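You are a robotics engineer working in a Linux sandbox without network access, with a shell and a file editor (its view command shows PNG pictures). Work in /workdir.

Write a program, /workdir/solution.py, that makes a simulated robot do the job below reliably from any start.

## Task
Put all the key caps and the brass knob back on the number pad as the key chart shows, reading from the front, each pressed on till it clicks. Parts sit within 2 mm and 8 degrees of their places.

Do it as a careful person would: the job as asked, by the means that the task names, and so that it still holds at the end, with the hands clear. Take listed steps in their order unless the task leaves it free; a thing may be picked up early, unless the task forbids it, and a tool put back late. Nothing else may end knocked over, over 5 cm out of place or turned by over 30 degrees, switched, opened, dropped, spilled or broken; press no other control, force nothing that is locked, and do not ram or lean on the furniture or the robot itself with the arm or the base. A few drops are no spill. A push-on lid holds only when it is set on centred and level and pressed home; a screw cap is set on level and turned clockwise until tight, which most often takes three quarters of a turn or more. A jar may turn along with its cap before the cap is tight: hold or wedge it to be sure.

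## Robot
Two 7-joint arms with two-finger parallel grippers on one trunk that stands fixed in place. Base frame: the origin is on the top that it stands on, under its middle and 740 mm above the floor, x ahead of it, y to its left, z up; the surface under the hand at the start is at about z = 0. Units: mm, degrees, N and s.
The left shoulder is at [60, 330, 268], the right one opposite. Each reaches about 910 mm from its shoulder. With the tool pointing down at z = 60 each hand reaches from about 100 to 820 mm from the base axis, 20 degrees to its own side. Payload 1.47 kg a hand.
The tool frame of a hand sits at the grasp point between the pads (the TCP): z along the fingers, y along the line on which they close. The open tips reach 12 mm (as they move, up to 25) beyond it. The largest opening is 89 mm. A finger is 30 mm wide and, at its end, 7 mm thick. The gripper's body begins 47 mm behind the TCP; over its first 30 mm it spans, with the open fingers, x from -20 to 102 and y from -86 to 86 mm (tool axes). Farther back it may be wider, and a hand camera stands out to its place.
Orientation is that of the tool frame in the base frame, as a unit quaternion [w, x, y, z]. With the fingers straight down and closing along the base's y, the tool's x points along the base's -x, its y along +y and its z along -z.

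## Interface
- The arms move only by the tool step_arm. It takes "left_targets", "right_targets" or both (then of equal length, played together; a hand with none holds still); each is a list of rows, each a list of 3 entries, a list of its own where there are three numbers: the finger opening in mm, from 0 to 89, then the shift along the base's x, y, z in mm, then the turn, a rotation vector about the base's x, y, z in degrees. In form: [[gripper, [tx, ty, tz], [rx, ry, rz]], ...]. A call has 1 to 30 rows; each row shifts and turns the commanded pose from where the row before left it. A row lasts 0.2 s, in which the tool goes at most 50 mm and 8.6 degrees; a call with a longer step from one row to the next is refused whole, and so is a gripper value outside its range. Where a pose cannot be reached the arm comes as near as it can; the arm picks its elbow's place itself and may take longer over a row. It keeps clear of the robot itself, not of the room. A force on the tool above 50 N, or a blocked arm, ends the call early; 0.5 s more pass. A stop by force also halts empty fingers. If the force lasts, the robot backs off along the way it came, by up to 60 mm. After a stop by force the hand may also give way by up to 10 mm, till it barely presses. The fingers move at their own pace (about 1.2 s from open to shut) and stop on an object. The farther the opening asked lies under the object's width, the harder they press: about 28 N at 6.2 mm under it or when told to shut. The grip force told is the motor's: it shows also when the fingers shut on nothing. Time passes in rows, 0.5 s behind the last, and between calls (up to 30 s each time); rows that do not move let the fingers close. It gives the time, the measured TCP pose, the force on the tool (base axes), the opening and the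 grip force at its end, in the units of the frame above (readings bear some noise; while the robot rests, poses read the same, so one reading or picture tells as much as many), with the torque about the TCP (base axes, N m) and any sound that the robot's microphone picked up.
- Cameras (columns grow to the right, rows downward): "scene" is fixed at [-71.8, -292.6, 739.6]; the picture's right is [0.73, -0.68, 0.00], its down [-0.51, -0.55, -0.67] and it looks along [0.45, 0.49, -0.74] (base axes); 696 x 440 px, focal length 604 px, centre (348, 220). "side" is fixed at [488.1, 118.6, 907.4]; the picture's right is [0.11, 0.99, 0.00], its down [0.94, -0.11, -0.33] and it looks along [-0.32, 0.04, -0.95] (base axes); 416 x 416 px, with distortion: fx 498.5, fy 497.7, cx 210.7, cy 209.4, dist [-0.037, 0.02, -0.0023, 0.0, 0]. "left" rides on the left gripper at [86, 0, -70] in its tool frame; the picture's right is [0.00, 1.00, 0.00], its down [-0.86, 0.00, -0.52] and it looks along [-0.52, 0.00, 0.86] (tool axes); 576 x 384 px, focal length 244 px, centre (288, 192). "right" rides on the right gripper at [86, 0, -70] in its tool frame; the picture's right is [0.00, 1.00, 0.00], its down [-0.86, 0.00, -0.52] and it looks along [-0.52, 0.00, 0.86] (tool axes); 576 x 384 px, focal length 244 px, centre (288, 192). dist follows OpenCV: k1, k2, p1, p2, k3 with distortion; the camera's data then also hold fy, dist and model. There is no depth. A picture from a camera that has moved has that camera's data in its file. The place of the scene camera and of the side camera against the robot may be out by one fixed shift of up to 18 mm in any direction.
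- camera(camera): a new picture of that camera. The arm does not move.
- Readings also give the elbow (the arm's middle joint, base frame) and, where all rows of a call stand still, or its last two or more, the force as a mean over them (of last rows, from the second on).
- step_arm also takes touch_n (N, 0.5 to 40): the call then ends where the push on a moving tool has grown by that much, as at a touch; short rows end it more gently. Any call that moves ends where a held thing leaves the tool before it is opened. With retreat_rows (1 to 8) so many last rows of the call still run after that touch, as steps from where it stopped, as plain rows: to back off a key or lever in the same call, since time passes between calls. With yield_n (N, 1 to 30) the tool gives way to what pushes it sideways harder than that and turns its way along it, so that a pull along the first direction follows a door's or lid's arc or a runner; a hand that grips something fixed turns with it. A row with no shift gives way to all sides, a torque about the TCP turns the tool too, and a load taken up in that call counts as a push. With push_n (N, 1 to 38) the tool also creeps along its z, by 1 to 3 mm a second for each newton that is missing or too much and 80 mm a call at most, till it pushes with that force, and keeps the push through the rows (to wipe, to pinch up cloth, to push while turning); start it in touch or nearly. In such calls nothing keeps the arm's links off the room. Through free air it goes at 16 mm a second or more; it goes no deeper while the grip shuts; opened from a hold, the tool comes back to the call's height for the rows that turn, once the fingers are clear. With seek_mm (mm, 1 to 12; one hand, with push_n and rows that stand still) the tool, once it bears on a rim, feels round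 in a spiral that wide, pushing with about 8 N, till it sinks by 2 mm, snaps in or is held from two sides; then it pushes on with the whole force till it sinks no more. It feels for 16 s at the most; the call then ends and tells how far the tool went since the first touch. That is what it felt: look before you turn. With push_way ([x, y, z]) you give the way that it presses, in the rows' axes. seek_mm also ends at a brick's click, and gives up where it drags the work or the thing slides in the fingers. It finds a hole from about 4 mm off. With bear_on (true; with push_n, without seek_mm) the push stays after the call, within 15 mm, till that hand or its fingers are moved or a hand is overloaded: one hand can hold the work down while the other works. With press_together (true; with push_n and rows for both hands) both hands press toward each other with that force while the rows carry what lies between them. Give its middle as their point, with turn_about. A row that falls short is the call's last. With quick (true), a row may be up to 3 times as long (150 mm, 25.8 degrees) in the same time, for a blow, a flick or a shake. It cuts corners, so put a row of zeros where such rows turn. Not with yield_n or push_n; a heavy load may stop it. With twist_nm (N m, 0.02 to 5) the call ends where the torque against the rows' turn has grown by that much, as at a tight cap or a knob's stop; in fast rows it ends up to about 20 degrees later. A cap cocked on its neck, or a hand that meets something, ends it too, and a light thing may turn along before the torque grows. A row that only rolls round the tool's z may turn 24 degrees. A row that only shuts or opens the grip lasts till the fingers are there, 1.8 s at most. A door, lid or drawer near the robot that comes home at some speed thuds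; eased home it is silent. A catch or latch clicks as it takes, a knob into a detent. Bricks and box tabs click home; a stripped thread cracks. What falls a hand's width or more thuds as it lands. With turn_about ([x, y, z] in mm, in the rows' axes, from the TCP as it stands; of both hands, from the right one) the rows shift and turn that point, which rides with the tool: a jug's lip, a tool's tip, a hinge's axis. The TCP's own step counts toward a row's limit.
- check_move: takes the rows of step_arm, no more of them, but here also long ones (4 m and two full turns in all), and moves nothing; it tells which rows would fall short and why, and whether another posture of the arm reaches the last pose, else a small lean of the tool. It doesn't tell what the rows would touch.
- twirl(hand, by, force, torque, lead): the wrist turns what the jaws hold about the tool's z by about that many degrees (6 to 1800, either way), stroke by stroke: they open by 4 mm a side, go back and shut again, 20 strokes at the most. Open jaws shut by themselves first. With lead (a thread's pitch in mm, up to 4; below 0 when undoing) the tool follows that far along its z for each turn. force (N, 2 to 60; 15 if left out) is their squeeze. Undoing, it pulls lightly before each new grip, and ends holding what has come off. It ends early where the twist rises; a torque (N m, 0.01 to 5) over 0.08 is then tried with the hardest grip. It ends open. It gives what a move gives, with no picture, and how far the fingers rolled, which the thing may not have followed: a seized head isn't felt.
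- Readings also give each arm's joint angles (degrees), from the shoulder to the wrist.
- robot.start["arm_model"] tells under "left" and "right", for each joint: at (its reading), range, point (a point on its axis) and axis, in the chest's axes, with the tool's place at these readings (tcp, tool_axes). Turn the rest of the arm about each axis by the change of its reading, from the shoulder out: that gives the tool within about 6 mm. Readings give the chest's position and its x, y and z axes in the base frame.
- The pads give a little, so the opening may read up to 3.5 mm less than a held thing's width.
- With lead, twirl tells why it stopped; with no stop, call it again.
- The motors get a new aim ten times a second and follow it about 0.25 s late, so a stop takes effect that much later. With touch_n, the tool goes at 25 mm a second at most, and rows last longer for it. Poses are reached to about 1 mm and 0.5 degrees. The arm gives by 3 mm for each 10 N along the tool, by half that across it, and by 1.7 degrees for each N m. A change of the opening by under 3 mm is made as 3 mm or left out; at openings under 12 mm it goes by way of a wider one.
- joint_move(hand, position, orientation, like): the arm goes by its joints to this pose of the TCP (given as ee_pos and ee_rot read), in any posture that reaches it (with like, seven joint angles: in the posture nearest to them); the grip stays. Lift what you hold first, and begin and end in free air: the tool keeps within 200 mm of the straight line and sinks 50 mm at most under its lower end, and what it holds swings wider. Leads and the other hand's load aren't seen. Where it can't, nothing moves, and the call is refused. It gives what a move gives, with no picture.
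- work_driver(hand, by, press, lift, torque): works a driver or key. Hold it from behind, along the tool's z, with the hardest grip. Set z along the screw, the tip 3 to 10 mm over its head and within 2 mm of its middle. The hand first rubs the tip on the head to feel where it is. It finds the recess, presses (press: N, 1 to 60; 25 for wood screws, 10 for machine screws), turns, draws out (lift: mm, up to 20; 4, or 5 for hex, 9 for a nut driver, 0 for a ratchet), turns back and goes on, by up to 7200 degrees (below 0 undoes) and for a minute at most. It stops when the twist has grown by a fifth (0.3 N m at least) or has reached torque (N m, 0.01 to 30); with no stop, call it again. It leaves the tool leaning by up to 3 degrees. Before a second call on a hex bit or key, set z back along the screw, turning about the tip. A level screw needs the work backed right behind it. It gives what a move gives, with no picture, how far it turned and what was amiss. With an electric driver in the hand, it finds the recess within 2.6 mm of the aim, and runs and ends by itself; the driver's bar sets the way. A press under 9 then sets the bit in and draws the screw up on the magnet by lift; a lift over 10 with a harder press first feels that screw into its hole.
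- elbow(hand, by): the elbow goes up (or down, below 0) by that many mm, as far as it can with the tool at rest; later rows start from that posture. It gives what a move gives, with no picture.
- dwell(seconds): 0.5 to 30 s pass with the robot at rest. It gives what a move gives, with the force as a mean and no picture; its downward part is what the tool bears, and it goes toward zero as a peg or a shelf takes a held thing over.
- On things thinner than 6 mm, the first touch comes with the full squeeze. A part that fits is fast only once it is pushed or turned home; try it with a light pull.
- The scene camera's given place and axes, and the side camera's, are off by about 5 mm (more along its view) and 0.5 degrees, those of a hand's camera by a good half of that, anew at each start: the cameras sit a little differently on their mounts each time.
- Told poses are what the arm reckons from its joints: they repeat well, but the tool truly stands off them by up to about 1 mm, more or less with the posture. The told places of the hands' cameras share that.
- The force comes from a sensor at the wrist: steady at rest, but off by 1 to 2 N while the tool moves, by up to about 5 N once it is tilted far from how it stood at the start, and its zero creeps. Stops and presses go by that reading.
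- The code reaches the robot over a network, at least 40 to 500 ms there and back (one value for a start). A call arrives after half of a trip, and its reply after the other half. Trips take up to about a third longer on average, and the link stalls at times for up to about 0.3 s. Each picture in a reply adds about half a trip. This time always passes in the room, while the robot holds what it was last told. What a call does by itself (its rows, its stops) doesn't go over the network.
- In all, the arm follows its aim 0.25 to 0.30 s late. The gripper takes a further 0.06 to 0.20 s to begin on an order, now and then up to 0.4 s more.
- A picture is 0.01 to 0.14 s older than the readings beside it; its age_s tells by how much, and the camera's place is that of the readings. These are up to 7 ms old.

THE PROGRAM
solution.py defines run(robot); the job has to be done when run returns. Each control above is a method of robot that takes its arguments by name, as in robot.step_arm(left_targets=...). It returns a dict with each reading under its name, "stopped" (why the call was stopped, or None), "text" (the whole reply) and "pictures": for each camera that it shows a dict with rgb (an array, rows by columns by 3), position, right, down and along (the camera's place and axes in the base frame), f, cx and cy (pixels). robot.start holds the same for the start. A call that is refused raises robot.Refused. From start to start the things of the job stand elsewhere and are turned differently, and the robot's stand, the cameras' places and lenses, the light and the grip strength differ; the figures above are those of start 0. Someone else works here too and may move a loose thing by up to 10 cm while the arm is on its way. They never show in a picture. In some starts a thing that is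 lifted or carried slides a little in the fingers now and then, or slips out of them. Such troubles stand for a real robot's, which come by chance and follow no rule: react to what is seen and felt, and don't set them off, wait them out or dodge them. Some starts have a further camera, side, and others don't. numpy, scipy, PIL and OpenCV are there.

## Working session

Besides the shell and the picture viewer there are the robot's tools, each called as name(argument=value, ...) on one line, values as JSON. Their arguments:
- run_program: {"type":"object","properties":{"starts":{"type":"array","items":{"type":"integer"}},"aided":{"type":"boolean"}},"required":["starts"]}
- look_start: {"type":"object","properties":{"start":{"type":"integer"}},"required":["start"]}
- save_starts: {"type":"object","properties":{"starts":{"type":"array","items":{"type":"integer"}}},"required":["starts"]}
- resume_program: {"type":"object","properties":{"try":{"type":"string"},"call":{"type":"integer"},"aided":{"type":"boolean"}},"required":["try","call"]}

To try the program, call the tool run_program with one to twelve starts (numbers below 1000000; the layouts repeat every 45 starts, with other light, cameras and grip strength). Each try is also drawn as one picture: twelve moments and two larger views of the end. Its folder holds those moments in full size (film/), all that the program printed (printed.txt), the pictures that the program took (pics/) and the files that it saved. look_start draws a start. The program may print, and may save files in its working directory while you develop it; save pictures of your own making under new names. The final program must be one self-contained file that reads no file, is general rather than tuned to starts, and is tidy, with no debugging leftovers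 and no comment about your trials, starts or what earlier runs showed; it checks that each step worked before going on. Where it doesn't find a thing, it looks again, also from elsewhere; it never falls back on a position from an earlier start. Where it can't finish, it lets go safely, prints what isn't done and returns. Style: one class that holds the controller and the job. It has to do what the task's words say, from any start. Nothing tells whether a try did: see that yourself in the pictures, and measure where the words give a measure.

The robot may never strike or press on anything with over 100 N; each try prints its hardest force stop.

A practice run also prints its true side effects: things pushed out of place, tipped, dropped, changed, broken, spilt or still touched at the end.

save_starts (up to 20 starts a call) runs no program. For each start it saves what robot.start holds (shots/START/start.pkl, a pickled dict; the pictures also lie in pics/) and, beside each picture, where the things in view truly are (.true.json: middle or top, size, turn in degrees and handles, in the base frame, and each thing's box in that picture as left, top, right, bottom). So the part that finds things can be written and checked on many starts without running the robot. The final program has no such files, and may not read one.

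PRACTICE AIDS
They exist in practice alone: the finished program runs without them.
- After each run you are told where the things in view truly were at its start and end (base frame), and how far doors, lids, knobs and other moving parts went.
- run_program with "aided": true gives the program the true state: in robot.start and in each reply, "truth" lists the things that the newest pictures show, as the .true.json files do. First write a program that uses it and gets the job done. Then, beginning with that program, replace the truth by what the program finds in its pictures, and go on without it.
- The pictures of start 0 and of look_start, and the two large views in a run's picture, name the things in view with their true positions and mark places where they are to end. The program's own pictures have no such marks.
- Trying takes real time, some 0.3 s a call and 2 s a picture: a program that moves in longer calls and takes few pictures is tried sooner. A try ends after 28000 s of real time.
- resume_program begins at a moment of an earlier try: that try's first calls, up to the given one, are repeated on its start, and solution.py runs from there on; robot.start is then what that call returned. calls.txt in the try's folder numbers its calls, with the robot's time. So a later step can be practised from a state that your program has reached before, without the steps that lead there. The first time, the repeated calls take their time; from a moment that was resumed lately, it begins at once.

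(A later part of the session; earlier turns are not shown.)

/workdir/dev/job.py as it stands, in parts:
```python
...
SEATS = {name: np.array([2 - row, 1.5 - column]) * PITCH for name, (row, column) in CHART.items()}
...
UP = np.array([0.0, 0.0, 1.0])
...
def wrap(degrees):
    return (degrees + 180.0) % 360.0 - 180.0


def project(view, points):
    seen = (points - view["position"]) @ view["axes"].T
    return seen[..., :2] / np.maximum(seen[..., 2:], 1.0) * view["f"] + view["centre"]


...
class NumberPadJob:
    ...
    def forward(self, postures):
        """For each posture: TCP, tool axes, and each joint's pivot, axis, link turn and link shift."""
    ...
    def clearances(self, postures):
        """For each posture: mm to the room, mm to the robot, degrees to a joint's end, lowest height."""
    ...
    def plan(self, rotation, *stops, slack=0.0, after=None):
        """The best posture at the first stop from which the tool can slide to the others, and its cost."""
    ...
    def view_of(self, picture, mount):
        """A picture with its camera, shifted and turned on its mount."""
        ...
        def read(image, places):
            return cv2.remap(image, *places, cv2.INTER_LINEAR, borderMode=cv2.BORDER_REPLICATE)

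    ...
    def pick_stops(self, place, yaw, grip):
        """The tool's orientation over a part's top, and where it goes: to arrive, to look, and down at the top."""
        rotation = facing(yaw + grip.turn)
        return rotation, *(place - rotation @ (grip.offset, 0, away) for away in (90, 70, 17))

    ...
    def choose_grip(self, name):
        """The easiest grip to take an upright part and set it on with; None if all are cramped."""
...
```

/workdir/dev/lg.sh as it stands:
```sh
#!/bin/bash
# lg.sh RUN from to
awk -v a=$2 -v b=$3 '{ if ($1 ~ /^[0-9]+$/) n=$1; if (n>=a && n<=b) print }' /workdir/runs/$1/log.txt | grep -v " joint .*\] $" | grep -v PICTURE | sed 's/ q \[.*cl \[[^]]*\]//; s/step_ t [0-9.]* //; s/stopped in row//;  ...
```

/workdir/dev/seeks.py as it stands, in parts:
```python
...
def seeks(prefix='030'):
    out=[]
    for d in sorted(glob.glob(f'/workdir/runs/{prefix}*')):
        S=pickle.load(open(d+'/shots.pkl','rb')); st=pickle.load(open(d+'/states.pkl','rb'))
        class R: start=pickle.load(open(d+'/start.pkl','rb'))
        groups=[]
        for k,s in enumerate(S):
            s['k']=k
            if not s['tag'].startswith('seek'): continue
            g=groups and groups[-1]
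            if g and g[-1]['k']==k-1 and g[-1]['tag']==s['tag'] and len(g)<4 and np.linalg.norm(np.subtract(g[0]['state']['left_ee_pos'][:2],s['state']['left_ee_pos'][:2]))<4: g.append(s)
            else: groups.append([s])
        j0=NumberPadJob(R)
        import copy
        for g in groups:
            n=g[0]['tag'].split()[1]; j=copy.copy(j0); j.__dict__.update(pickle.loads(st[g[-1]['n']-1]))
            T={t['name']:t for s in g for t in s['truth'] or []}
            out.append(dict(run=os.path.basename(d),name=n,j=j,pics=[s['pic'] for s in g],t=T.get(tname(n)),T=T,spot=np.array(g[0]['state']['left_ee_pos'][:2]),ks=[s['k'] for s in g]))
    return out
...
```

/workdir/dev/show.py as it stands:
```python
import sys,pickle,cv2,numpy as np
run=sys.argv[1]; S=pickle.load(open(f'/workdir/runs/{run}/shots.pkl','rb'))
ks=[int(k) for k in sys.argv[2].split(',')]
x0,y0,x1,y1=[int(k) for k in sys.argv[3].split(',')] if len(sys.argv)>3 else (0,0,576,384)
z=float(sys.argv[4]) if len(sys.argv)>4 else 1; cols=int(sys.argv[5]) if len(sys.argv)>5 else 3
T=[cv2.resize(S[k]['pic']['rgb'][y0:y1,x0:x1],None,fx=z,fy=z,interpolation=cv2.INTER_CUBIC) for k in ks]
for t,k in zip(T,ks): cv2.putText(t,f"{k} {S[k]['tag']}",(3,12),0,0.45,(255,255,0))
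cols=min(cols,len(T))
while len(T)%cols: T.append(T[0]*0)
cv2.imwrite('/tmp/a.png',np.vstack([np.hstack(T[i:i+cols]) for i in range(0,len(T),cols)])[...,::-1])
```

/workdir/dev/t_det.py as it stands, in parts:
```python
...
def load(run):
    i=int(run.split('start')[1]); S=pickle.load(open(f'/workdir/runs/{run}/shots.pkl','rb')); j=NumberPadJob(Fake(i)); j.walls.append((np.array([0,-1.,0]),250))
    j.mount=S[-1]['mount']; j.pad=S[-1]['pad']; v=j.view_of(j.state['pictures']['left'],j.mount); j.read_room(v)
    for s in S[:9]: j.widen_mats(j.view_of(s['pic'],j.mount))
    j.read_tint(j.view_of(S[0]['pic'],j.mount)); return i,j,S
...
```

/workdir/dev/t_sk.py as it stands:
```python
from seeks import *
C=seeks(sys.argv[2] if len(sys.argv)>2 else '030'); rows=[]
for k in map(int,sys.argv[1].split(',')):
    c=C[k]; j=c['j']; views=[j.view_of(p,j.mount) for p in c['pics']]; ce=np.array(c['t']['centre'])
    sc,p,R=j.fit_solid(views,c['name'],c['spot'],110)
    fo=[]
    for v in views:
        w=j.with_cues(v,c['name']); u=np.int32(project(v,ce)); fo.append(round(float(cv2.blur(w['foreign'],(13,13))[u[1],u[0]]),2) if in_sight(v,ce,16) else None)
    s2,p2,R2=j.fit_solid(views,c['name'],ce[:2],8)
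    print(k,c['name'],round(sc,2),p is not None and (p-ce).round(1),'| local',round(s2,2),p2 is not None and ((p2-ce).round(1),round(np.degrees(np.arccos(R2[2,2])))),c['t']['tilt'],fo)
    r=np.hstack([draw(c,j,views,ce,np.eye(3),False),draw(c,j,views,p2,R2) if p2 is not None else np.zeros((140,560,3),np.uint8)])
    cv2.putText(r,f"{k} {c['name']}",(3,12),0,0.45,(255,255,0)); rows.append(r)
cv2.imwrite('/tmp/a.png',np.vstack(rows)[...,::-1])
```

```bash
cd /workdir; cat > dev/ends.py <<'E'
import sys,glob,pickle,numpy as np
sys.path.insert(0,'/workdir/dev')
from job import *
for d in sorted(glob.glob(f'/workdir/runs/{sys.argv[1]}*')):
    S=pickle.load(open(d+'/shots.pkl','rb')); T={t['name']:t for s in S[-3:] for t in s['truth'] or []}
    P=np.array([T[n+' key cap']['centre'][:2] for n in SEATS if n+' key cap' in T]); Q=np.array([SEATS[n] for n in SEATS if n+' key cap' in T])
    p,q=(P-P.mean(0))@[1,1j],(Q-Q.mean(0))@[1,1j]; yaw=np.degrees(np.angle((p*q.conj()).sum())); res=np.abs(p-q*np.exp(1j*np.radians(yaw)))
    print(d[-7:],'res',res.max().round(1),'z',np.median([t['centre'][2] for t in T.values()]),[(n[:5],t['centre'][2],t['tilt'],round(wrap(t['yaw']-yaw+90)) if 'cap' in n else '') for n,t in T.items() if t['centre'][2]>31.3 or t['tilt']>2 or 'cap' in n and abs(wrap(t['yaw']-yaw+90))>3])
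E
python dev/ends.py 031; dev/lg.sh 031_start69 76 93;  grep -B3 -A8 "sits nine" runs/031_start70/log.txt | head -14 | sed 's/ q \[.*cl \[[^]]*\]//'
```

```text
start50 res 0.7 z 31.0 []
start63 res 0.7 z 31.0 []
start64 res 0.6 z 31.0 []
start68 res 0.5 z 31.0 []
start69 res 0.6 z 31.0 [('lock ', 32.0, 0, 1)]
start70 res 0.6 z 31.0 [('nine ', 32.0, 0, 5)]
start72 res 0.6 z 31.0 []
start80 res 0.7 z 31.0 [('nine ', 32.0, 0, 3), ('plus ', 32.0, 0, 0)]
start81 res 0.5 z 31.0 []
start86 res 0.5 z 31.0 []
start87 res 0.5 z 31.0 []
start88 res 0.7 z 31.0 [('minus', 32.0, 0, -1)]
76 [368.1, 225.2, 80.4] F [0.1, 0.0, 0.0] op 17.1 23.4 
   pad 10 [ 0.9  -0.59  0.15  0.01] 0.15
   held 0.83 [-0.  -0.3]
78 [372.2, 253.1, 80.6] F [0.2, 0.0, -0.4] op 17.1 23.2 
79 [372.3, 253.4, 64.3] F [0.4, -0.1, -0.1] op 17.1 23.2 
80 [372.6, 253.2, 58.0] F [0.3, 0.0, 0.1] op 17.1 23.1 [' 12 : touch']
   sunk [-0.2  0.1 -1.1] 58.0
   held 0.85 [0.2 0.4]
82 [373.3, 253.5, 64.4] F [0.7, -0.1, 0.1] op 17.1 22.9 
83 [372.1, 252.7, 64.6] F [0.3, 0.0, -0.1] op 17.1 23.2 
84 [372.1, 252.6, 64.6] F [0.3, 0.0, -0.2] op 17.1 23.0 
85 [371.9, 252.9, 56.5] F [1.1, 0.0, 0.7] op 17.1 23.4 [' 16 : touch']
   sunk [-1.1  0.3 -2.6] 56.5
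86 [371.9, 252.9, 56.4] F [0.5, -0.1, 0.1] op 23.1 0.1 ['heard: snap']
87 [372.3, 252.5, 76.2] F [0.6, 0.0, 0.2] op 23.1 0.0 
88 [397.7, 252.5, 76.2] F [0.4, -0.2, 0.0] op 0.0 21.3 
   sits lock 0.97 [0.1 0.4] 0.4
90 [371.9, 252.9, 75.6] F [0.3, 0.2, -0.1] op 0.0 20.7 
91 [372.4, 252.9, 64.7] F [0.4, 0.0, 0.0] op 0.0 21.0 
92 [373.0, 252.6, 62.6] F [-5.6, 1.8, 15.8] op 0.0 21.7 
   press 5 -0.35 1 15.8
   divide grip (90, 0) 0.38
93 [372.8, 252.1, 105.8] F [0.3, -0.2, 0.1] op 0.0 21.0 
431 step_ t 663.4 [297.8, 491.8, 76.3] F [-0.2, 0.1, -0.1] op 23.2 0.0 ['head pan, tilt: [68.6, 65.8]']
432 step_ t 664.8 [323.6, 492.7, 76.1] F [-0.4, 0.0, 0.1] op 0.0 21.0 ['head pan, tilt: [68.6, 65.8]']
433 PICTURE 70 skew_on_stem nine
   sits nine 0.95 [-0.9  0.7] 5.6
434 step_ t 666.2 [298.7, 492.0, 76.0] F [-0.3, -0.1, -0.1] op 0.0 21.2 ['head pan, tilt: [68.6, 65.8]']
435 step_ t 667.4 [297.7, 491.5, 65.1] F [-0.5, 0.0, 0.2] op 0.0 20.9 ['head pan, tilt: [68.6, 65.8]']
436 step_ t 669.5 [298.4, 492.0, 62.6] F [-0.2, 0.2, 0.8] op 0.0 22.7 ['head pan, tilt: [68.6, 65.8]', 'stopped in row 7 (left hand): touch']
437 step_ t 670.9 [298.4, 492.0, 62.6] F [-0.2, 0.1, 0.3] op 0.0 20.4 ['head pan, tilt: [68.6, 65.8]', 'heard: snap']
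438 step_ t 674.1 [298.4, 492.2, 62.3] F [-3.1, -1.1, 14.2] op 0.0 21.8 ['head pan, tilt: [68.6, 65.8]']
   press 5 0.25 1 14.2
   one grip (90, 0) 0.13
439 step_ t 675.6 [298.3, 492.4, 105.2] F [-0.2, 0.1, -0.1] op 0.0 20.4 ['head pan, tilt: [68.6, 65.8]']
--
   pad 17 [ 0.49  0.2  -0.97  0.16] 0.22
```

```bash
cd /workdir; f() { sed 's/ q \[.*cl \[[^]]*\]//; s/step_ t//; s/.head pan, tilt: [^]]*\].//; s/stopped in row//;s/(left hand)//'; }; for a in "80 nine" "80 plus" "88 minus"; do set -- $a; grep -m1 -B9 -A6 "sits $2" runs/031_start$1/log.txt | grep -v PICT | f; echo; done; python - <<'E'
import re,glob,numpy as np
for d in sorted(glob.glob('/workdir/runs/031*')):
    P=[(float(m[0]),float(m[1])) for m in re.findall(r'press \d+ (\S+) [1-9] (\S+)',open(d+'/log.txt').read())]
    print(d[-2:],' '.join('%.1f/%d'%p for p in P))
E
```

```text
354  523.4 [341.2, 182.8, 66.7] F [0.4, 0.0, 0.2] op 17.2 23.1 
355  526.1 [341.1, 182.8, 62.4] F [0.4, 0.1, 1.0] op 17.2 23.0 [' 10 : touch']
   sunk [-0.1 -0.3  3.3] 62.4
   held 0.93 [-0.2  0.3]
357  527.9 [341.1, 182.8, 62.3] F [0.5, 0.0, 0.7] op 23.1 0.2 
358  528.7 [340.8, 183.0, 76.5] F [0.5, -0.2, 0.1] op 23.1 0.0 
359  530.0 [340.2, 159.0, 76.1] F [0.4, 0.0, 0.1] op 0.0 20.9 
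   sits nine 0.95 [0.1 0.7] 3.7
361  531.2 [341.3, 184.5, 76.2] F [0.3, 0.4, 0.4] op 0.0 20.8 
362  532.3 [341.1, 184.0, 65.3] F [0.4, 0.0, 0.4] op 0.0 21.2 
363  534.3 [341.6, 183.9, 62.7] F [-0.1, 0.2, 1.1] op 0.0 22.1 [' 6 : touch']
364  535.6 [340.7, 184.4, 62.8] F [0.3, 0.1, 0.5] op 0.0 21.3 ['heard: snap']
365  538.7 [341.2, 184.2, 62.5] F [-4.3, 1.2, 12.7] op 0.0 21.7 
   press 5 0.1 1 12.7

735  1151.3 [331.1, 166.0, 66.9] F [0.4, 0.3, 0.7] op 17.2 24.2 
736  1153.9 [331.4, 165.6, 63.3] F [0.7, 0.2, 1.3] op 17.2 23.7 [' 9 : touch']
   sunk [-0.1 -0.6  3.6] 63.3
   held 0.92 [-0.6  0.3]
738  1155.9 [331.4, 165.6, 63.3] F [0.6, 0.3, 0.8] op 23.1 0.0 
739  1156.9 [331.9, 165.3, 76.3] F [0.3, 0.3, 0.4] op 23.1 0.0 
740  1158.2 [356.1, 164.8, 75.6] F [0.3, 0.2, 0.7] op 0.0 21.6 
   sits plus 0.98 [-0.6  0.2] -0.1
742  1159.4 [331.9, 165.9, 76.2] F [0.3, 0.0, 0.4] op 0.0 21.0 
743  1160.5 [331.5, 166.3, 65.7] F [0.5, 0.0, 0.7] op 0.0 21.1 
744  1164.6 [331.6, 165.1, 62.3] F [-3.8, 3.3, 12.1] op 0.0 22.4 ['heard: snap']
   press 5 0.3 1 12.1
745  1165.8 [331.3, 165.5, 106.0] F [0.5, 0.1, 0.4] op 0.0 20.5 
746 joint t 1167.0 [378.5, 192.3, 105.0] F [0.3, 0.0, 0.6] op 0.0 21.0 

187  262.4 [322.7, 210.3, 66.7] F [0.0, 0.0, 0.3] op 17.1 23.8 
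188  265.0 [322.6, 210.0, 61.9] F [0.2, 0.1, 0.8] op 17.1 23.7 [' 10 : touch']
   sunk [ 0.1 -0.4  2.6] 61.9
   held 0.98 [-0.3 -0.1]
190  266.8 [322.6, 210.0, 61.9] F [0.0, 0.1, 0.3] op 23.1 0.0 
191  267.7 [322.1, 210.3, 76.6] F [-0.1, 0.1, 0.1] op 23.1 0.0 
192  268.9 [348.0, 208.4, 76.4] F [-0.2, 0.1, 0.4] op 0.0 21.6 
   sits minus 0.99 [-0.5 -0.2] -2.9
194  269.8 [322.7, 210.9, 76.4] F [0.1, 0.0, 0.4] op 0.0 20.8 
195  270.8 [322.7, 210.7, 65.5] F [0.0, 0.1, 0.4] op 0.0 20.7 
196  272.8 [322.7, 210.7, 62.5] F [0.0, 0.1, 0.7] op 0.0 21.6 [' 7 : touch']
197  274.0 [322.7, 210.8, 62.6] F [0.1, 0.0, 0.3] op 0.0 21.1 ['heard: snap']
198  277.0 [322.8, 210.6, 62.3] F [-2.5, 1.5, 15.3] op 0.0 21.7 
   press 5 0.2 1 15.3

50 1.4/9 1.4/15 1.6/15 1.4/15 1.2/9 0.1/16 1.1/35 1.6/8 1.1/9 1.4/10 1.6/9 1.1/8 1.2/10 1.4/9 1.4/18 1.6/8 1.2/9 1.4/8
63 1.5/13 1.5/8 1.4/13 1.6/8 1.5/9 1.3/9 1.4/15 1.4/9 1.4/9 1.5/9 1.2/10 1.2/9 1.0/10 1.2/9 1.3/9 1.1/20 1.4/12 1.2/10
64 1.2/8 1.5/9 1.2/9 1.1/8 1.3/9 1.0/10 1.1/10 1.1/10 1.2/9 1.2/9 1.2/9 1.1/9 1.1/10 1.0/9 1.2/10 1.3/12 0.9/20 1.2/9
68 1.4/11 1.3/10 1.2/10 1.3/10 1.4/9 1.2/7 1.2/9 1.2/9 1.3/9 1.3/9 1.2/9 1.3/10 1.3/9 1.2/10 1.2/10 1.2/24 1.3/10 1.4/9
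69 -0.3/15 -0.1/4 0.7/9 0.8/8 0.8/9 0.6/10 0.8/10 0.8/13 0.6/10 -0.7/4 1.2/8 1.1/10 1.1/9 1.4/9 1.1/8 1.2/10 1.2/18 1.1/9
70 0.8/9 1.1/8 0.8/9 1.2/9 0.9/9 1.4/9 1.2/10 1.2/16 1.2/10 1.6/8 1.2/9 0.2/14 1.1/9 1.2/10 0.9/11 1.4/9 1.4/10 1.4/27
72 1.3/11 1.2/11 1.2/11 1.2/10 1.2/11 1.2/11 1.1/12 1.1/11 1.3/10 1.1/11 1.1/11 1.1/11 1.2/10 0.9/12 1.0/11 0.8/11 1.2/12 1.1/31
80 1.2/8 1.4/8 1.1/9 1.5/16 1.1/9 1.3/10 1.3/10 1.5/9 1.2/9 0.1/12 1.3/10 1.4/10 1.2/10 1.2/10 1.2/33 1.5/10 1.3/9 0.3/12
81 1.5/10 1.0/10 1.2/9 1.1/10 1.1/10 1.1/9 1.1/9 1.2/11 1.0/10 1.2/10 1.1/10 1.0/10 1.2/11 1.4/10 1.5/11 1.2/11 1.2/11 1.0/23
86 1.3/9 0.7/9 0.9/12 0.8/12 1.2/10 1.0/10 1.1/9 1.0/12 1.1/10 0.8/10 0.8/9 0.7/10 1.1/9 0.8/10 0.8/10 1.4/10 1.2/10 0.6/29
87 1.6/15 1.2/9 1.2/9 1.2/9 1.4/10 1.1/9 1.1/9 1.4/10 1.2/10 1.4/9 1.1/9 1.2/10 1.1/10 1.1/10 1.4/10 1.4/10 1.1/10 1.1/20
88 1.2/10 1.3/9 1.4/10 0.2/15 1.2/10 1.4/10 1.4/10 0.8/11 1.3/11 1.2/10 1.1/10 1.3/10 1.0/11 0.9/14 1.0/11 1.1/11 0.7/22 1.2/10
```

```bash
cd /workdir; dev/lg.sh 031_start69 903 948 | cut -c1-140; grep PICT runs/031_start69/log.txt | awk '$1>900 && $1<913'; echo; dev/lg.sh 031_start50 636 662 | cut -c1-140;  grep PICT runs/031_start50/log.txt | awk '$1>634 && $1<647'; grep -n "did not stay" runs/0[23]*/printed.txt
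```

```text
   pad 14 [ 0.01 -0.31 -0.61 -0.02] 0.25
   held 0.95 [ 0.3 -0. ]
904 [353.8, 214.1, 80.6] F [-0.1, -0.5, -0.3] op 17.1 22.8 
905 [353.5, 214.4, 67.5] F [0.5, -0.4, -0.1] op 17.1 23.6 
906 [353.6, 214.3, 62.6] F [0.3, -0.7, 0.4] op 17.1 23.0 [' 10 : touch']
   sunk [-0.1 -0.1  3.7] 62.6
   held 0.94 [ 0.  -0.2]
908 [353.6, 214.4, 62.6] F [0.4, -0.5, -0.3] op 23.1 0.1 
909 [353.8, 214.3, 75.9] F [0.4, -0.5, -0.3] op 23.1 0.1 
910 [353.7, 188.9, 75.7] F [0.3, -0.3, -0.3] op 0.0 20.0 
   sits nine 0.51 [-5.  -2.4] -12.0
nine: it did not stay on its stem
912 [352.9, 189.2, 105.0] F [0.2, -0.3, -0.5] op 0.0 20.9 
   nine sought [354. 189.] 0.46 ([353.3, 219.3, 31.0], [0.01, 0.8, -0.59]) False
   nine hold [179. -20. 354. 219.  60.  26.  12. -20.] 5.19
922 [353.7, 219.3, 105.3] F [0.4, -0.3, -0.5] op 26.7 0.0 
923 [353.9, 218.9, 78.5] F [0.4, -0.6, -0.2] op 26.7 0.1 
924 [353.6, 218.9, 60.5] F [0.4, -0.4, -0.1] op 26.7 0.1 
925 [357.0, 218.9, 63.8] F [1.0, 1.1, 10.2] op 4.5 18.4 
nine: the fingers shut on nothing
926 [353.6, 219.1, 103.5] F [0.5, -0.5, -0.5] op 3.9 0.1 [' 2 : the held thing left the tool']
nine:  2 : the held thing left the tool; the commanded pose is now the measured one
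928 [356.6, 215.8, 104.8] F [0.3, -0.6, -0.4] op 0.0 23.1 
   nine sought [349. 219.] 0.28 ([353.3, 221.6, 30.7], [-0.03, 0.73, 0.69]) False
   nine hold [ 91.  30. 353. 222.  66.  25.  18. -15.] 7.07
937 [353.0, 221.8, 105.4] F [0.3, -0.3, -0.2] op 24.9 0.1 
938 [353.2, 222.0, 84.4] F [0.6, -0.6, -0.3] op 24.9 0.0 
939 [353.7, 221.9, 66.6] F [0.3, 0.0, 0.0] op 24.9 0.1 [' 23 : touch']
   touched [ 0.4 -0.2  0.6]
940 [353.6, 222.0, 67.9] F [0.5, -0.3, -0.4] op 24.9 0.0 
941 [353.6, 221.9, 67.9] F [0.3, -0.2, -0.4] op 14.1 17.6 
942 [353.6, 222.0, 67.9] F [0.3, -0.2, -0.3] op 14.1 17.3 
943 [353.6, 221.8, 70.2] F [0.5, -0.3, -0.4] op 14.1 18.0 
   pull 0.1
944 [353.7, 221.8, 72.3] F [0.5, -0.2, -0.5] op 14.1 18.4 
   pull 0.2
945 [352.9, 221.7, 104.1] F [0.5, -0.3, -0.1] op 11.1 0.0 [' 2 : the held thing left the tool']
nine:  2 : the held thing left the tool; the commanded pose is now the measured one
947 [357.1, 216.5, 105.1] F [0.4, -0.6, -0.3] op 0.0 21.0 
903 PICTURE 160 set_on nine
907 PICTURE 161 lower_onto_stem nine
911 PICTURE 162 skew_on_stem nine

   held 0.91 [-0.   0.2]
637 [341.9, 214.8, 67.8] F [0.8, -0.4, -0.7] op 17.2 23.1 
638 [342.0, 214.7, 67.7] F [0.7, -0.5, -0.8] op 17.2 22.8 
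639 [342.0, 214.7, 67.7] F [0.7, -0.4, -0.6] op 17.2 23.3 
640 [342.2, 214.8, 61.9] F [1.5, -0.5, -0.4] op 17.2 23.2 [' 11 : touch']
   sunk [1.  0.3 3. ] 61.9
   held 0.88 [-0.1 -0.1]
642 [342.3, 214.8, 62.0] F [1.0, -0.6, 0.6] op 23.2 0.0 
643 [341.9, 214.8, 75.9] F [0.9, -0.5, -0.5] op 23.2 0.0 
644 [343.3, 189.4, 76.5] F [0.8, -0.6, -0.7] op 0.0 20.9 
   sits lock 0.53 [-2.7  3.4] -4.3
lock: it did not stay on its stem
646 [342.5, 190.1, 105.0] F [1.0, -0.4, -0.8] op 0.0 21.0 
   lock sought [343. 189.] 0.36 ([345.7, 216.3, 28.6], [0.97, -0.06, -0.23]) False
   lock hold [ 86.  40. 347. 240.  52.  23.  12.  40.] 6.01
656 [347.3, 240.7, 104.3] F [0.6, 0.0, -0.4] op 22.8 0.0 
657 [348.0, 240.0, 70.2] F [0.7, 0.2, -0.3] op 22.8 0.1 
658 [347.3, 240.2, 51.5] F [0.8, 0.0, -0.3] op 22.8 0.1 
659 [347.6, 240.2, 52.1] F [1.0, 0.1, -0.2] op 4.0 0.0 [' 3 : the held thing left the tool']
lock:  3 : the held thing left the tool; the commanded pose is now the measured one
660 [347.3, 240.2, 104.5] F [0.7, -0.1, -0.7] op 4.0 0.1 
662 [352.7, 230.5, 104.7] F [0.6, -0.4, -0.8] op 0.0 22.6 
636 PICTURE 98 lower_onto_stem lock
641 PICTURE 99 lower_onto_stem lock
645 PICTURE 100 skew_on_stem lock
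runs/029_start38/printed.txt:3:[110] lock: it did not stay on its stem
runs/031_start50/printed.txt:1:[645] lock: it did not stay on its stem
runs/031_start69/printed.txt:10:[911] nine: it did not stay on its stem
```

```bash
cd /workdir; python dev/show.py 031_start69 160,161,162 218,130,358,260 2.6 3; cp /tmp/a.png /tmp/a1.png; python dev/show.py 031_start50 98,99,100 218,130,358,260 2.6 3; python - <<'E'
import cv2,numpy as np,pickle
cv2.imwrite('/tmp/a.png',np.vstack([cv2.imread('/tmp/a1.png'),cv2.imread('/tmp/a.png')]))
for r,n,ks in (('69','nine',(159,160,161,162,-1)),('50','lock',(96,97,98,99,100,-1))):
    S=pickle.load(open(f'/workdir/runs/031_start{r}/shots.pkl','rb'))
    for k in ks: print(r,k,[(t['centre'],t['yaw'],t['tilt']) for t in S[k]['truth'] if t['name'].startswith(n)],S[k]['state']['left_ee_pos'])
E
dev/lg.sh 031_start50 626 636 | cut -c1-140;
```

```text
69 159 [([445.0, 435.0, 10.0], -8.0, 1)] [443.8, 434.9, 34.0]
69 160 [([334.0, 188.0, 57.0], -90.0, 1)] [334.3, 188.5, 80.1]
69 161 [([353.0, 213.0, 39.0], -90.0, 1)] [353.6, 214.3, 62.6]
69 162 [([353.0, 222.0, 31.0], -91.0, 44)] [353.7, 188.9, 75.7]
69 -1 [([354.0, 214.0, 31.0], -92.0, 0)] [389.1, 224.3, 104.9]
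50 96 [([343.0, 212.0, 38.0], -86.0, 0)] [342.4, 213.8, 62.0]
50 97 [([343.0, 212.0, 38.0], -86.0, 0)] [342.7, 214.1, 61.8]
50 98 [([343.0, 213.0, 38.0], -86.0, 0)] [342.3, 214.7, 61.9]
50 99 [([342.0, 213.0, 38.0], -86.0, 0)] [342.2, 214.8, 61.9]
50 100 [([349.0, 216.0, 30.0], -89.0, 43)] [343.3, 189.4, 76.5]
50 -1 [([340.0, 213.0, 31.0], -87.0, 0)] [358.2, 186.6, 105.4]
   held 0.87 [-0.2  0.1]
627 [342.2, 214.3, 68.5] F [0.8, -0.3, -0.6] op 17.2 22.6 
628 [342.2, 214.2, 68.3] F [0.7, -0.3, -0.8] op 17.2 22.8 
629 [342.1, 214.1, 67.0] F [0.6, -0.6, -0.8] op 17.2 23.0 
630 [342.7, 214.1, 61.8] F [1.5, -0.2, -0.8] op 17.2 23.1 [' 11 : touch']
   sunk [ 1.4 -0.1  2.8] 61.8
   held 0.9 [-0.2 -0.1]
632 [341.9, 214.2, 67.6] F [0.8, -0.3, -0.7] op 17.2 23.2 
633 [341.9, 214.1, 67.4] F [0.7, -0.4, -0.7] op 17.2 23.0 
634 [341.9, 214.1, 67.4] F [0.7, -0.4, -0.5] op 17.2 23.5 
635 [342.3, 214.7, 61.9] F [1.8, -0.2, -0.6] op 17.2 23.1 [' 12 : touch']
   sunk [0.9 0.2 3. ] 61.9
   held 0.91 [-0.   0.2]
```

View /tmp/a.png

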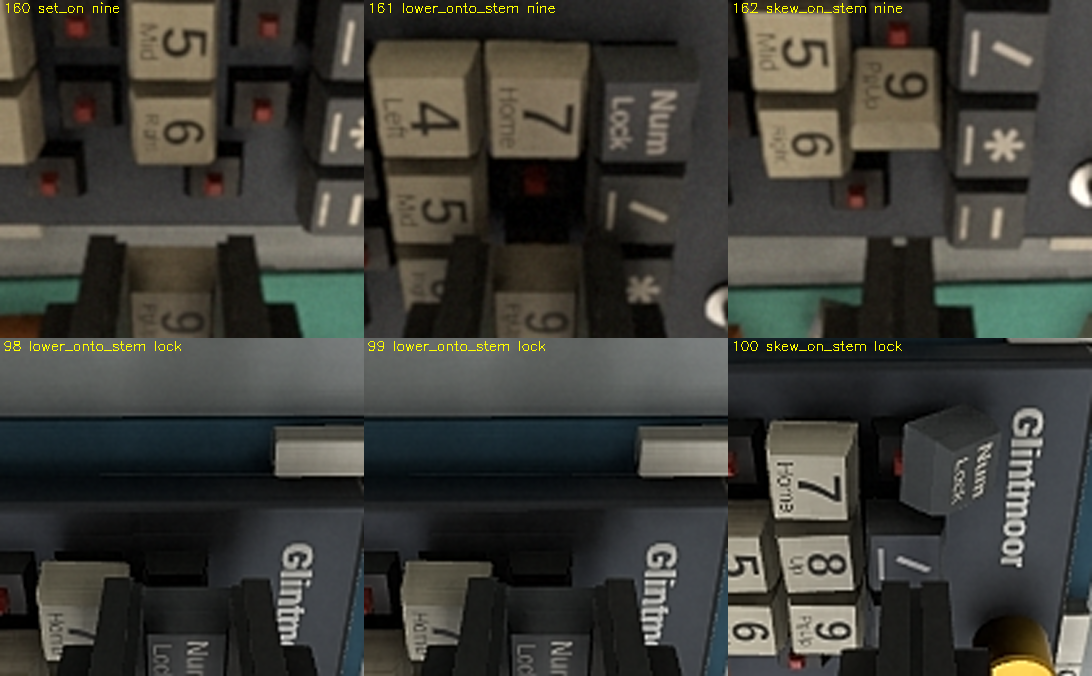

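```bash
cd /workdir; export OMP_NUM_THREADS=1; cat > dev/t_list.py <<'E'
from seeks import *
C=seeks(sys.argv[1])
for k,c in enumerate(C):
    if c['t'] and c['t']['tilt']>8: print(k,c['run'],c['name'],c['ks'],c['t']['centre'],c['t']['tilt'],round(np.linalg.norm(c['t']['centre'][:2]-c['spot'])))
E
python dev/t_list.py 031; grep -E "sought| hold " runs/031_start50/log.txt runs/031_start72/log.txt runs/031_start86/log.txt | cut -c6-170;  grep -E "nine (sought|hold)" runs/031_start69/log.txt
```

```text
8 031_start50 lock [101] [349.0, 216.0, 30.0] 43 21
9 031_start50 lock [102] [349.0, 216.0, 30.0] 43 20
10 031_start50 lock [103] [349.0, 216.0, 30.0] 43 34
11 031_start50 lock [104] [349.0, 216.0, 30.0] 43 35
12 031_start50 lock [105] [351.0, 214.0, 29.0] 38 17
13 031_start50 lock [106] [351.0, 214.0, 29.0] 38 19
14 031_start50 lock [107] [351.0, 214.0, 29.0] 38 7
15 031_start50 lock [108] [351.0, 214.0, 29.0] 38 5
16 031_start50 lock [109] [351.0, 214.0, 29.0] 38 135
17 031_start50 lock [110] [351.0, 214.0, 29.0] 38 140
18 031_start50 lock [111] [351.0, 214.0, 29.0] 38 138
19 031_start50 lock [112] [351.0, 214.0, 29.0] 38 125
20 031_start50 lock [113] [351.0, 214.0, 29.0] 38 116
21 031_start50 lock [114] [351.0, 214.0, 29.0] 38 107
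22 031_start50 lock [115] [351.0, 214.0, 29.0] 38 120
23 031_start50 lock [116] [351.0, 214.0, 29.0] 38 123
24 031_start50 lock [117] [351.0, 214.0, 29.0] 38 148
25 031_start50 lock [118] [351.0, 214.0, 29.0] 38 156
26 031_start50 lock [119] [351.0, 214.0, 29.0] 38 153
27 031_start50 lock [120] [351.0, 214.0, 29.0] 38 147
28 031_start50 lock [121] [351.0, 214.0, 29.0] 38 166
29 031_start50 lock [122] [351.0, 214.0, 29.0] 38 171
30 031_start50 lock [123] [351.0, 214.0, 29.0] 38 180
31 031_start50 lock [124] [351.0, 214.0, 29.0] 38 176
32 031_start50 lock [125] [351.0, 214.0, 29.0] 38 133
33 031_start50 lock [126] [351.0, 214.0, 29.0] 38 130
34 031_start50 lock [127] [351.0, 214.0, 29.0] 38 118
35 031_start50 lock [128] [351.0, 214.0, 29.0] 38 122
36 031_start50 lock [129] [351.0, 214.0, 29.0] 38 162
37 031_start50 lock [130] [351.0, 214.0, 29.0] 38 154
38 031_start50 lock [131] [351.0, 214.0, 29.0] 38 148
39 031_start50 lock [132] [351.0, 214.0, 29.0] 38 158
40 031_start50 lock [133] [351.0, 214.0, 29.0] 38 114
41 031_start50 lock [134] [351.0, 214.0, 29.0] 38 106
42 031_start50 lock [135] [351.0, 214.0, 29.0] 38 104
43 031_start50 lock [136] [351.0, 214.0, 29.0] 38 109
44 031_start50 lock [137] [351.0, 214.0, 29.0] 38 8
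45 031_start50 lock [138] [351.0, 214.0, 29.0] 38 9
46 031_start50 lock [139] [351.0, 214.0, 29.0] 38 7
47 031_start50 lock [140] [351.0, 214.0, 29.0] 38 7
157 031_start69 nine [163] [353.0, 222.0, 31.0] 44 29
158 031_start69 nine [164] [353.0, 222.0, 31.0] 44 25
159 031_start69 nine [165] [353.0, 222.0, 31.0] 44 39
160 031_start69 nine [166] [353.0, 222.0, 31.0] 44 41
161 031_start69 nine [167] [353.0, 222.0, 31.0] 44 7
162 031_start69 nine [168] [353.0, 222.0, 31.0] 44 4
163 031_start69 nine [169] [353.0, 222.0, 31.0] 44 12
164 031_start69 nine [170] [353.0, 222.0, 31.0] 44 12
181 031_start72 nine [77] [421.0, 320.0, 9.0] 93 51
182 031_start72 nine [78] [421.0, 320.0, 9.0] 93 61
183 031_start72 nine [79] [421.0, 320.0, 9.0] 93 60
184 031_start72 nine [80] [421.0, 320.0, 9.0] 93 54
185 031_start72 nine [81] [421.0, 320.0, 9.0] 93 8
186 031_start72 nine [82] [421.0, 320.0, 9.0] 93 8
187 031_start72 nine [83] [421.0, 320.0, 9.0] 93 8
188 031_start72 nine [84] [421.0, 320.0, 9.0] 93 8
189 031_start72 nine [85] [266.0, 119.0, 13.0] 93 8
190 031_start72 nine [86] [266.0, 119.0, 13.0] 93 8
191 031_start72 nine [87] [266.0, 119.0, 13.0] 93 9
192 031_start72 nine [88] [266.0, 119.0, 13.0] 93 9
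031_start50/log.txt:   lock sought [244. 384.] 0.28 ([243.5, 385.4, 8.9], [0.01, -0.02, 1.0]) True
031_start50/log.txt:   lock hold [  7.  30. 256. 387.  35.  25.  18.  30.] 1.28
031_start50/log.txt:   lock sought [304.  71.] 0.39 ([303.9, 71.3, 8.5], [0.01, -0.03, 1.0]) True
031_start50/log.txt:   lock sought [343. 189.] 0.36 ([345.7, 216.3, 28.6], [0.97, -0.06, -0.23]) False
031_start50/log.txt:   lock hold [ 86.  40. 347. 240.  52.  23.  12.  40.] 6.01
031_start50/log.txt:   lock sought [347. 225.] 0.16 ([350.6, 215.1, 28.5], [0.63, 0.04, 0.77]) False
031_start50/log.txt:   lock sought [305. 339.] -0.08 False False
031_start50/log.txt:   lock sought [353.  99.] 0.06 ([271.2, 190.7, 44.9], [0.76, 0.05, -0.65]) False
031_start50/log.txt:   lock sought [209. 267.] 0.06 ([109.5, 365.1, 10.6], [0.76, 0.54, -0.36]) False
031_start50/log.txt:   lock sought [233.  87.] -0.11 False False
031_start50/log.txt:   lock sought [425. 315.] -0.16 False False
031_start50/log.txt:   lock sought [449. 171.] 0.29 ([349.9, 214.5, 28.1], [0.64, 0.08, 0.76]) False
031_start50/log.txt:   lock hold [-174.    0.  366.  216.   52.   25.   18.   40.] 2.97
031_start50/log.txt:   lock sought [306.  72.] 0.43 ([305.5, 86.0, 8.7], [0.01, -0.01, 1.0]) True
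031_start50/log.txt:   four sought [195. 322.] 0.38 ([193.9, 321.2, 9.1], [0.01, -0.01, 1.0]) True
031_start50/log.txt:   four hold [-68.  20. 198. 314.  34.  25.  18.  20.] 1.18
031_start50/log.txt:   four sought [303.  71.] 0.44 ([304.3, 71.1, 8.6], [0.0, -0.01, 1.0]) True
031_start50/log.txt:   plus sought [181. 365.] -inf False False
031_start50/log.txt:   plus sought [303. 351.] 0.05 ([268.3, 265.2, 6.7], [0.06, -0.22, -0.97]) True
031_start50/log.txt:   plus hold [ 21.  40. 196. 372.  35.  25.  18.  40.] 2.1
031_start50/log.txt:   plus sought [182. 366.] -inf False False
031_start50/log.txt:   plus sought [303. 351.] 0.52 ([256.5, 313.4, 9.0], [0.0, -0.01, 1.0]) True
031_start72/log.txt:   four sought [251. 425.] 0.47 ([233.1, 445.7, 9.2], [0.01, -0.01, 1.0]) True
031_start72/log.txt:   seven sought [316. 195.] 0.4 ([317.9, 184.3, 9.2], [-0.01, 0.02, 1.0]) True
031_start72/log.txt:   nine sought [370. 347.] 0.37 ([421.1, 320.0, 7.6], [0.76, -0.65, -0.07]) False
031_start72/log.txt:   nine hold [-131.   20.  416.  314.   30.   20.   12.   20.] 4.38
031_start72/log.txt:   nine sought [267. 118.] 0.41 ([266.0, 119.1, 12.2], [-0.08, 0.99, -0.09]) False
031_start72/log.txt:   nine hold [-85. -10. 266. 123.  36.  25.  18.  45.] 1.69
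031_start72/log.txt:   nine sought [266. 119.] 0.47 ([274.2, 118.7, 9.2], [-0.01, -0.01, 1.0]) True
031_start86/log.txt:   divide sought [307. 107.] 0.41 ([278.8, 118.0, 8.6], [0.0, -0.0, 1.0]) True
031_start86/log.txt:   zero sought [199. 366.] 0.55 ([198.8, 365.9, 9.0], [-0.01, 0.01, 1.0]) True
031_start86/log.txt:   one sought [320. 186.] 0.31 ([317.2, 184.9, 4.9], [0.0, -0.02, 1.0]) True
   nine sought [354. 189.] 0.46 ([353.3, 219.3, 31.0], [0.01, 0.8, -0.59]) False
   nine hold [179. -20. 354. 219.  60.  26.  12. -20.] 5.19
   nine sought [349. 219.] 0.28 ([353.3, 221.6, 30.7], [-0.03, 0.73, 0.69]) False
   nine hold [ 91.  30. 353. 222.  66.  25.  18. -15.] 7.07
   nine sought [353. 210.] 0.52 ([353.4, 214.2, 31.7], [0.0, 0.01, 1.0]) False
   nine hold [  1.  30. 358. 214.  58.  25.  18.  30.] 2.19
   nine sought [327.  88.] 0.47 ([326.8, 79.3, 9.4], [-0.01, -0.03, 1.0]) True
```

```bash
cd /workdir; export OMP_NUM_THREADS=1; sed -i "s/\[:2\]))<4: g.append/[:2]))<18: g.append/; s/spot=np.array(g\[0\]\['state'\]\['left_ee_pos'\]\[:2\])/spot=np.mean([s['state']['left_ee_pos'][:2] for s in g],0)/" dev/seeks.py; python dev/t_list.py 031 | awk '$NF<60'; K=$(python dev/t_list.py 031 | awk '$NF<40 && $2!="031_start72"{printf "%s,",$1}' | sed 's/,$//'); python dev/t_sk.py $K 031
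```

```text
2 031_start50 lock [101, 102, 103, 104] [349.0, 216.0, 30.0] 43 27
3 031_start50 lock [105, 106, 107, 108] [351.0, 214.0, 29.0] 38 11
11 031_start50 lock [137, 138, 139, 140] [351.0, 214.0, 29.0] 38 1
40 031_start69 nine [163, 164, 165, 166] [353.0, 222.0, 31.0] 44 33
41 031_start69 nine [167, 168, 169, 170] [353.0, 222.0, 31.0] 44 5
46 031_start72 nine [77, 78, 79, 80] [421.0, 320.0, 9.0] 93 56
47 031_start72 nine [81, 82, 83, 84] [421.0, 320.0, 9.0] 93 2
48 031_start72 nine [85, 86, 87, 88] [266.0, 119.0, 13.0] 93 2
2 lock 0.32 [-1.5  2.1  1.6] | local 0.5 (array([ 0.1,  1.3, -1. ]), 45) 43 [0.0, 0.0, -0.14, -0.01]
3 lock 0.15 [-0.3  0.6 -0.7] | local 0.18 (array([-0.2,  0.8, -0.7]), 39) 38 [0.0, 0.0, 0.0, 0.0]
11 lock 0.02 [-1.2  1.3  1.6] | local 0.29 (array([-1.1,  0.5, -1. ]), 40) 38 [0.0, 0.0, 0.0, 0.0]
40 nine 0.42 [ 0.2 -2.  -0.4] | local 0.46 (array([0.1, 0.3, 0.7]), 48) 44 [0.0, None, -0.07, -0.11]
41 nine 0.2 [ 0.  -1.3 -1.5] | local 0.28 (array([ 0.2, -0.3, -0.3]), 47) 44 [-0.14, 0.0, -0.04, -0.3]
```

View /tmp/a.png

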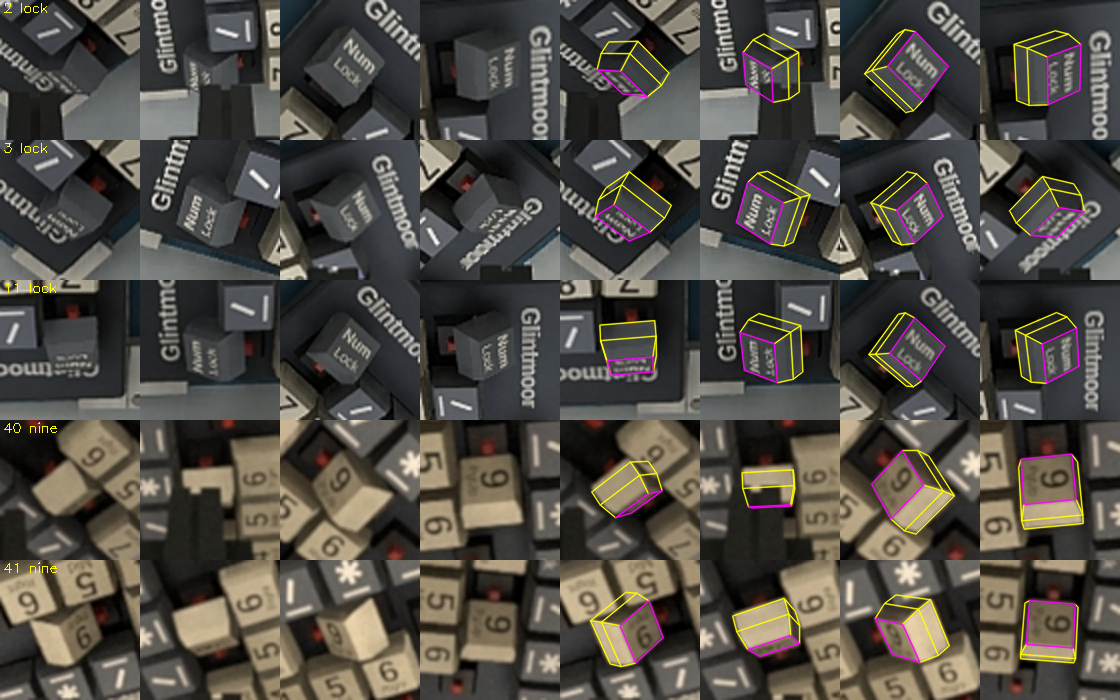

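```bash
cd /workdir; export OMP_NUM_THREADS=1; sed -n 186,192p runs/031_start72/calls.txt | cut -c1-420; cat > /tmp/t.py <<'E'
import sys; sys.path.insert(0,'/workdir/dev')
from falls import *
import job; job.print=lambda *a:0
d='/workdir/runs/031_start72'; st=pickle.load(open(d+'/states.pkl','rb')); S=pickle.load(open(d+'/shots.pkl','rb'))
class R: start=pickle.load(open(d+'/start.pkl','rb'))
j=NumberPadJob(R); j.__dict__.update(pickle.loads(st[185])); print(j.walls)
j.state=dict(j.state); j.state['left_joint angles']=[-45,21,78,142,144,-38,65]
g=j.choose_grip('four'); _,p,y=j.loose['four']; c,q=j.plan(*j.pick_stops(p,y,g)); print(g,c,q)
for a in ([-99.5,24.5,107.5,146.5,148.5,-46.5,-5],):
    W=np.linspace(a,q,8); print(np.array(j.clearances(W)).round())
q=np.array([[-128.5,25.5,116.5,150.5,148.5,-46.5,-55]]); _,_,_,_,rots,sh=j.forward(q); L=j.ball_link
B=(np.einsum("nbij,bj->nbi", rots[:, L], j.ball_centre) + sh[:, L])[0]
for n,o in j.walls[1:]:
    c=o-B@n-j.ball_radius; i=c.argsort()[:4]; print(c[i].round(),L[i],B[i].round())
T=[]
for p in [R.start['pictures']['left'],R.start['pictures']['scene']]:
    v=j.view_of(p,j.mount*(p is R.start['pictures']['left'])); im=p['rgb'].copy(); n,o=j.walls[1]; al=np.array([n[1],-n[0],0])
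    for z in (0,):
        for u in project(v,np.array([n*(o+10)+al*t+z*UP for t in range(-100,700,20)])): cv2.circle(im,tuple(np.int32(u).tolist()),1,(255,0,0),-1)
    T.append(cv2.copyMakeBorder(im,0,440-len(im),0,0,0))
cv2.imwrite('/tmp/a.png',np.hstack(T)[...,::-1])
E
python /tmp/t.py
```

```text
186 264.6 s step_arm
187 265.8 s step_arm
188 267.9 s joint_move
189 270.8 s joint_move
190 272.9 s joint_move
191 274.4 s joint_move
192 274.4 s camera
[(array([ 0., -1.,  0.]), 251.0), (array([-0.09,  1.  ,  0.  ]), np.float64(555.5412747026558)), (array([ 0.86,  0.06, -0.5 ]), np.float64(408.8916419601365))]
Grip(turn=0, offset=0, seat_yaw=np.float64(-85.34697333897529)) 2.2758338536937837 [-139.59   24.35  120.47  151.74  150.    -45.3   -75.55]
[[14. 11. 10. 10. 11. 14. 15. 12.]
 [52. 47. 42. 38. 34. 31. 28. 26.]
 [26. 26. 26. 26. 26. 25. 25. 25.]
 [80. 80. 80. 81. 81. 81. 81. 80.]]
[10. 11. 12. 14.] [3 3 3 3] [[ 23. 492. 522.]
 [ 56. 493. 515.]
 [ 88. 495. 509.]
 [120. 496. 504.]]
[187. 187. 197. 201.] [6 6 6 6] [[277. 437. 122.]
 [299. 447. 159.]
 [258. 430.  89.]
 [271. 436. 177.]]
```

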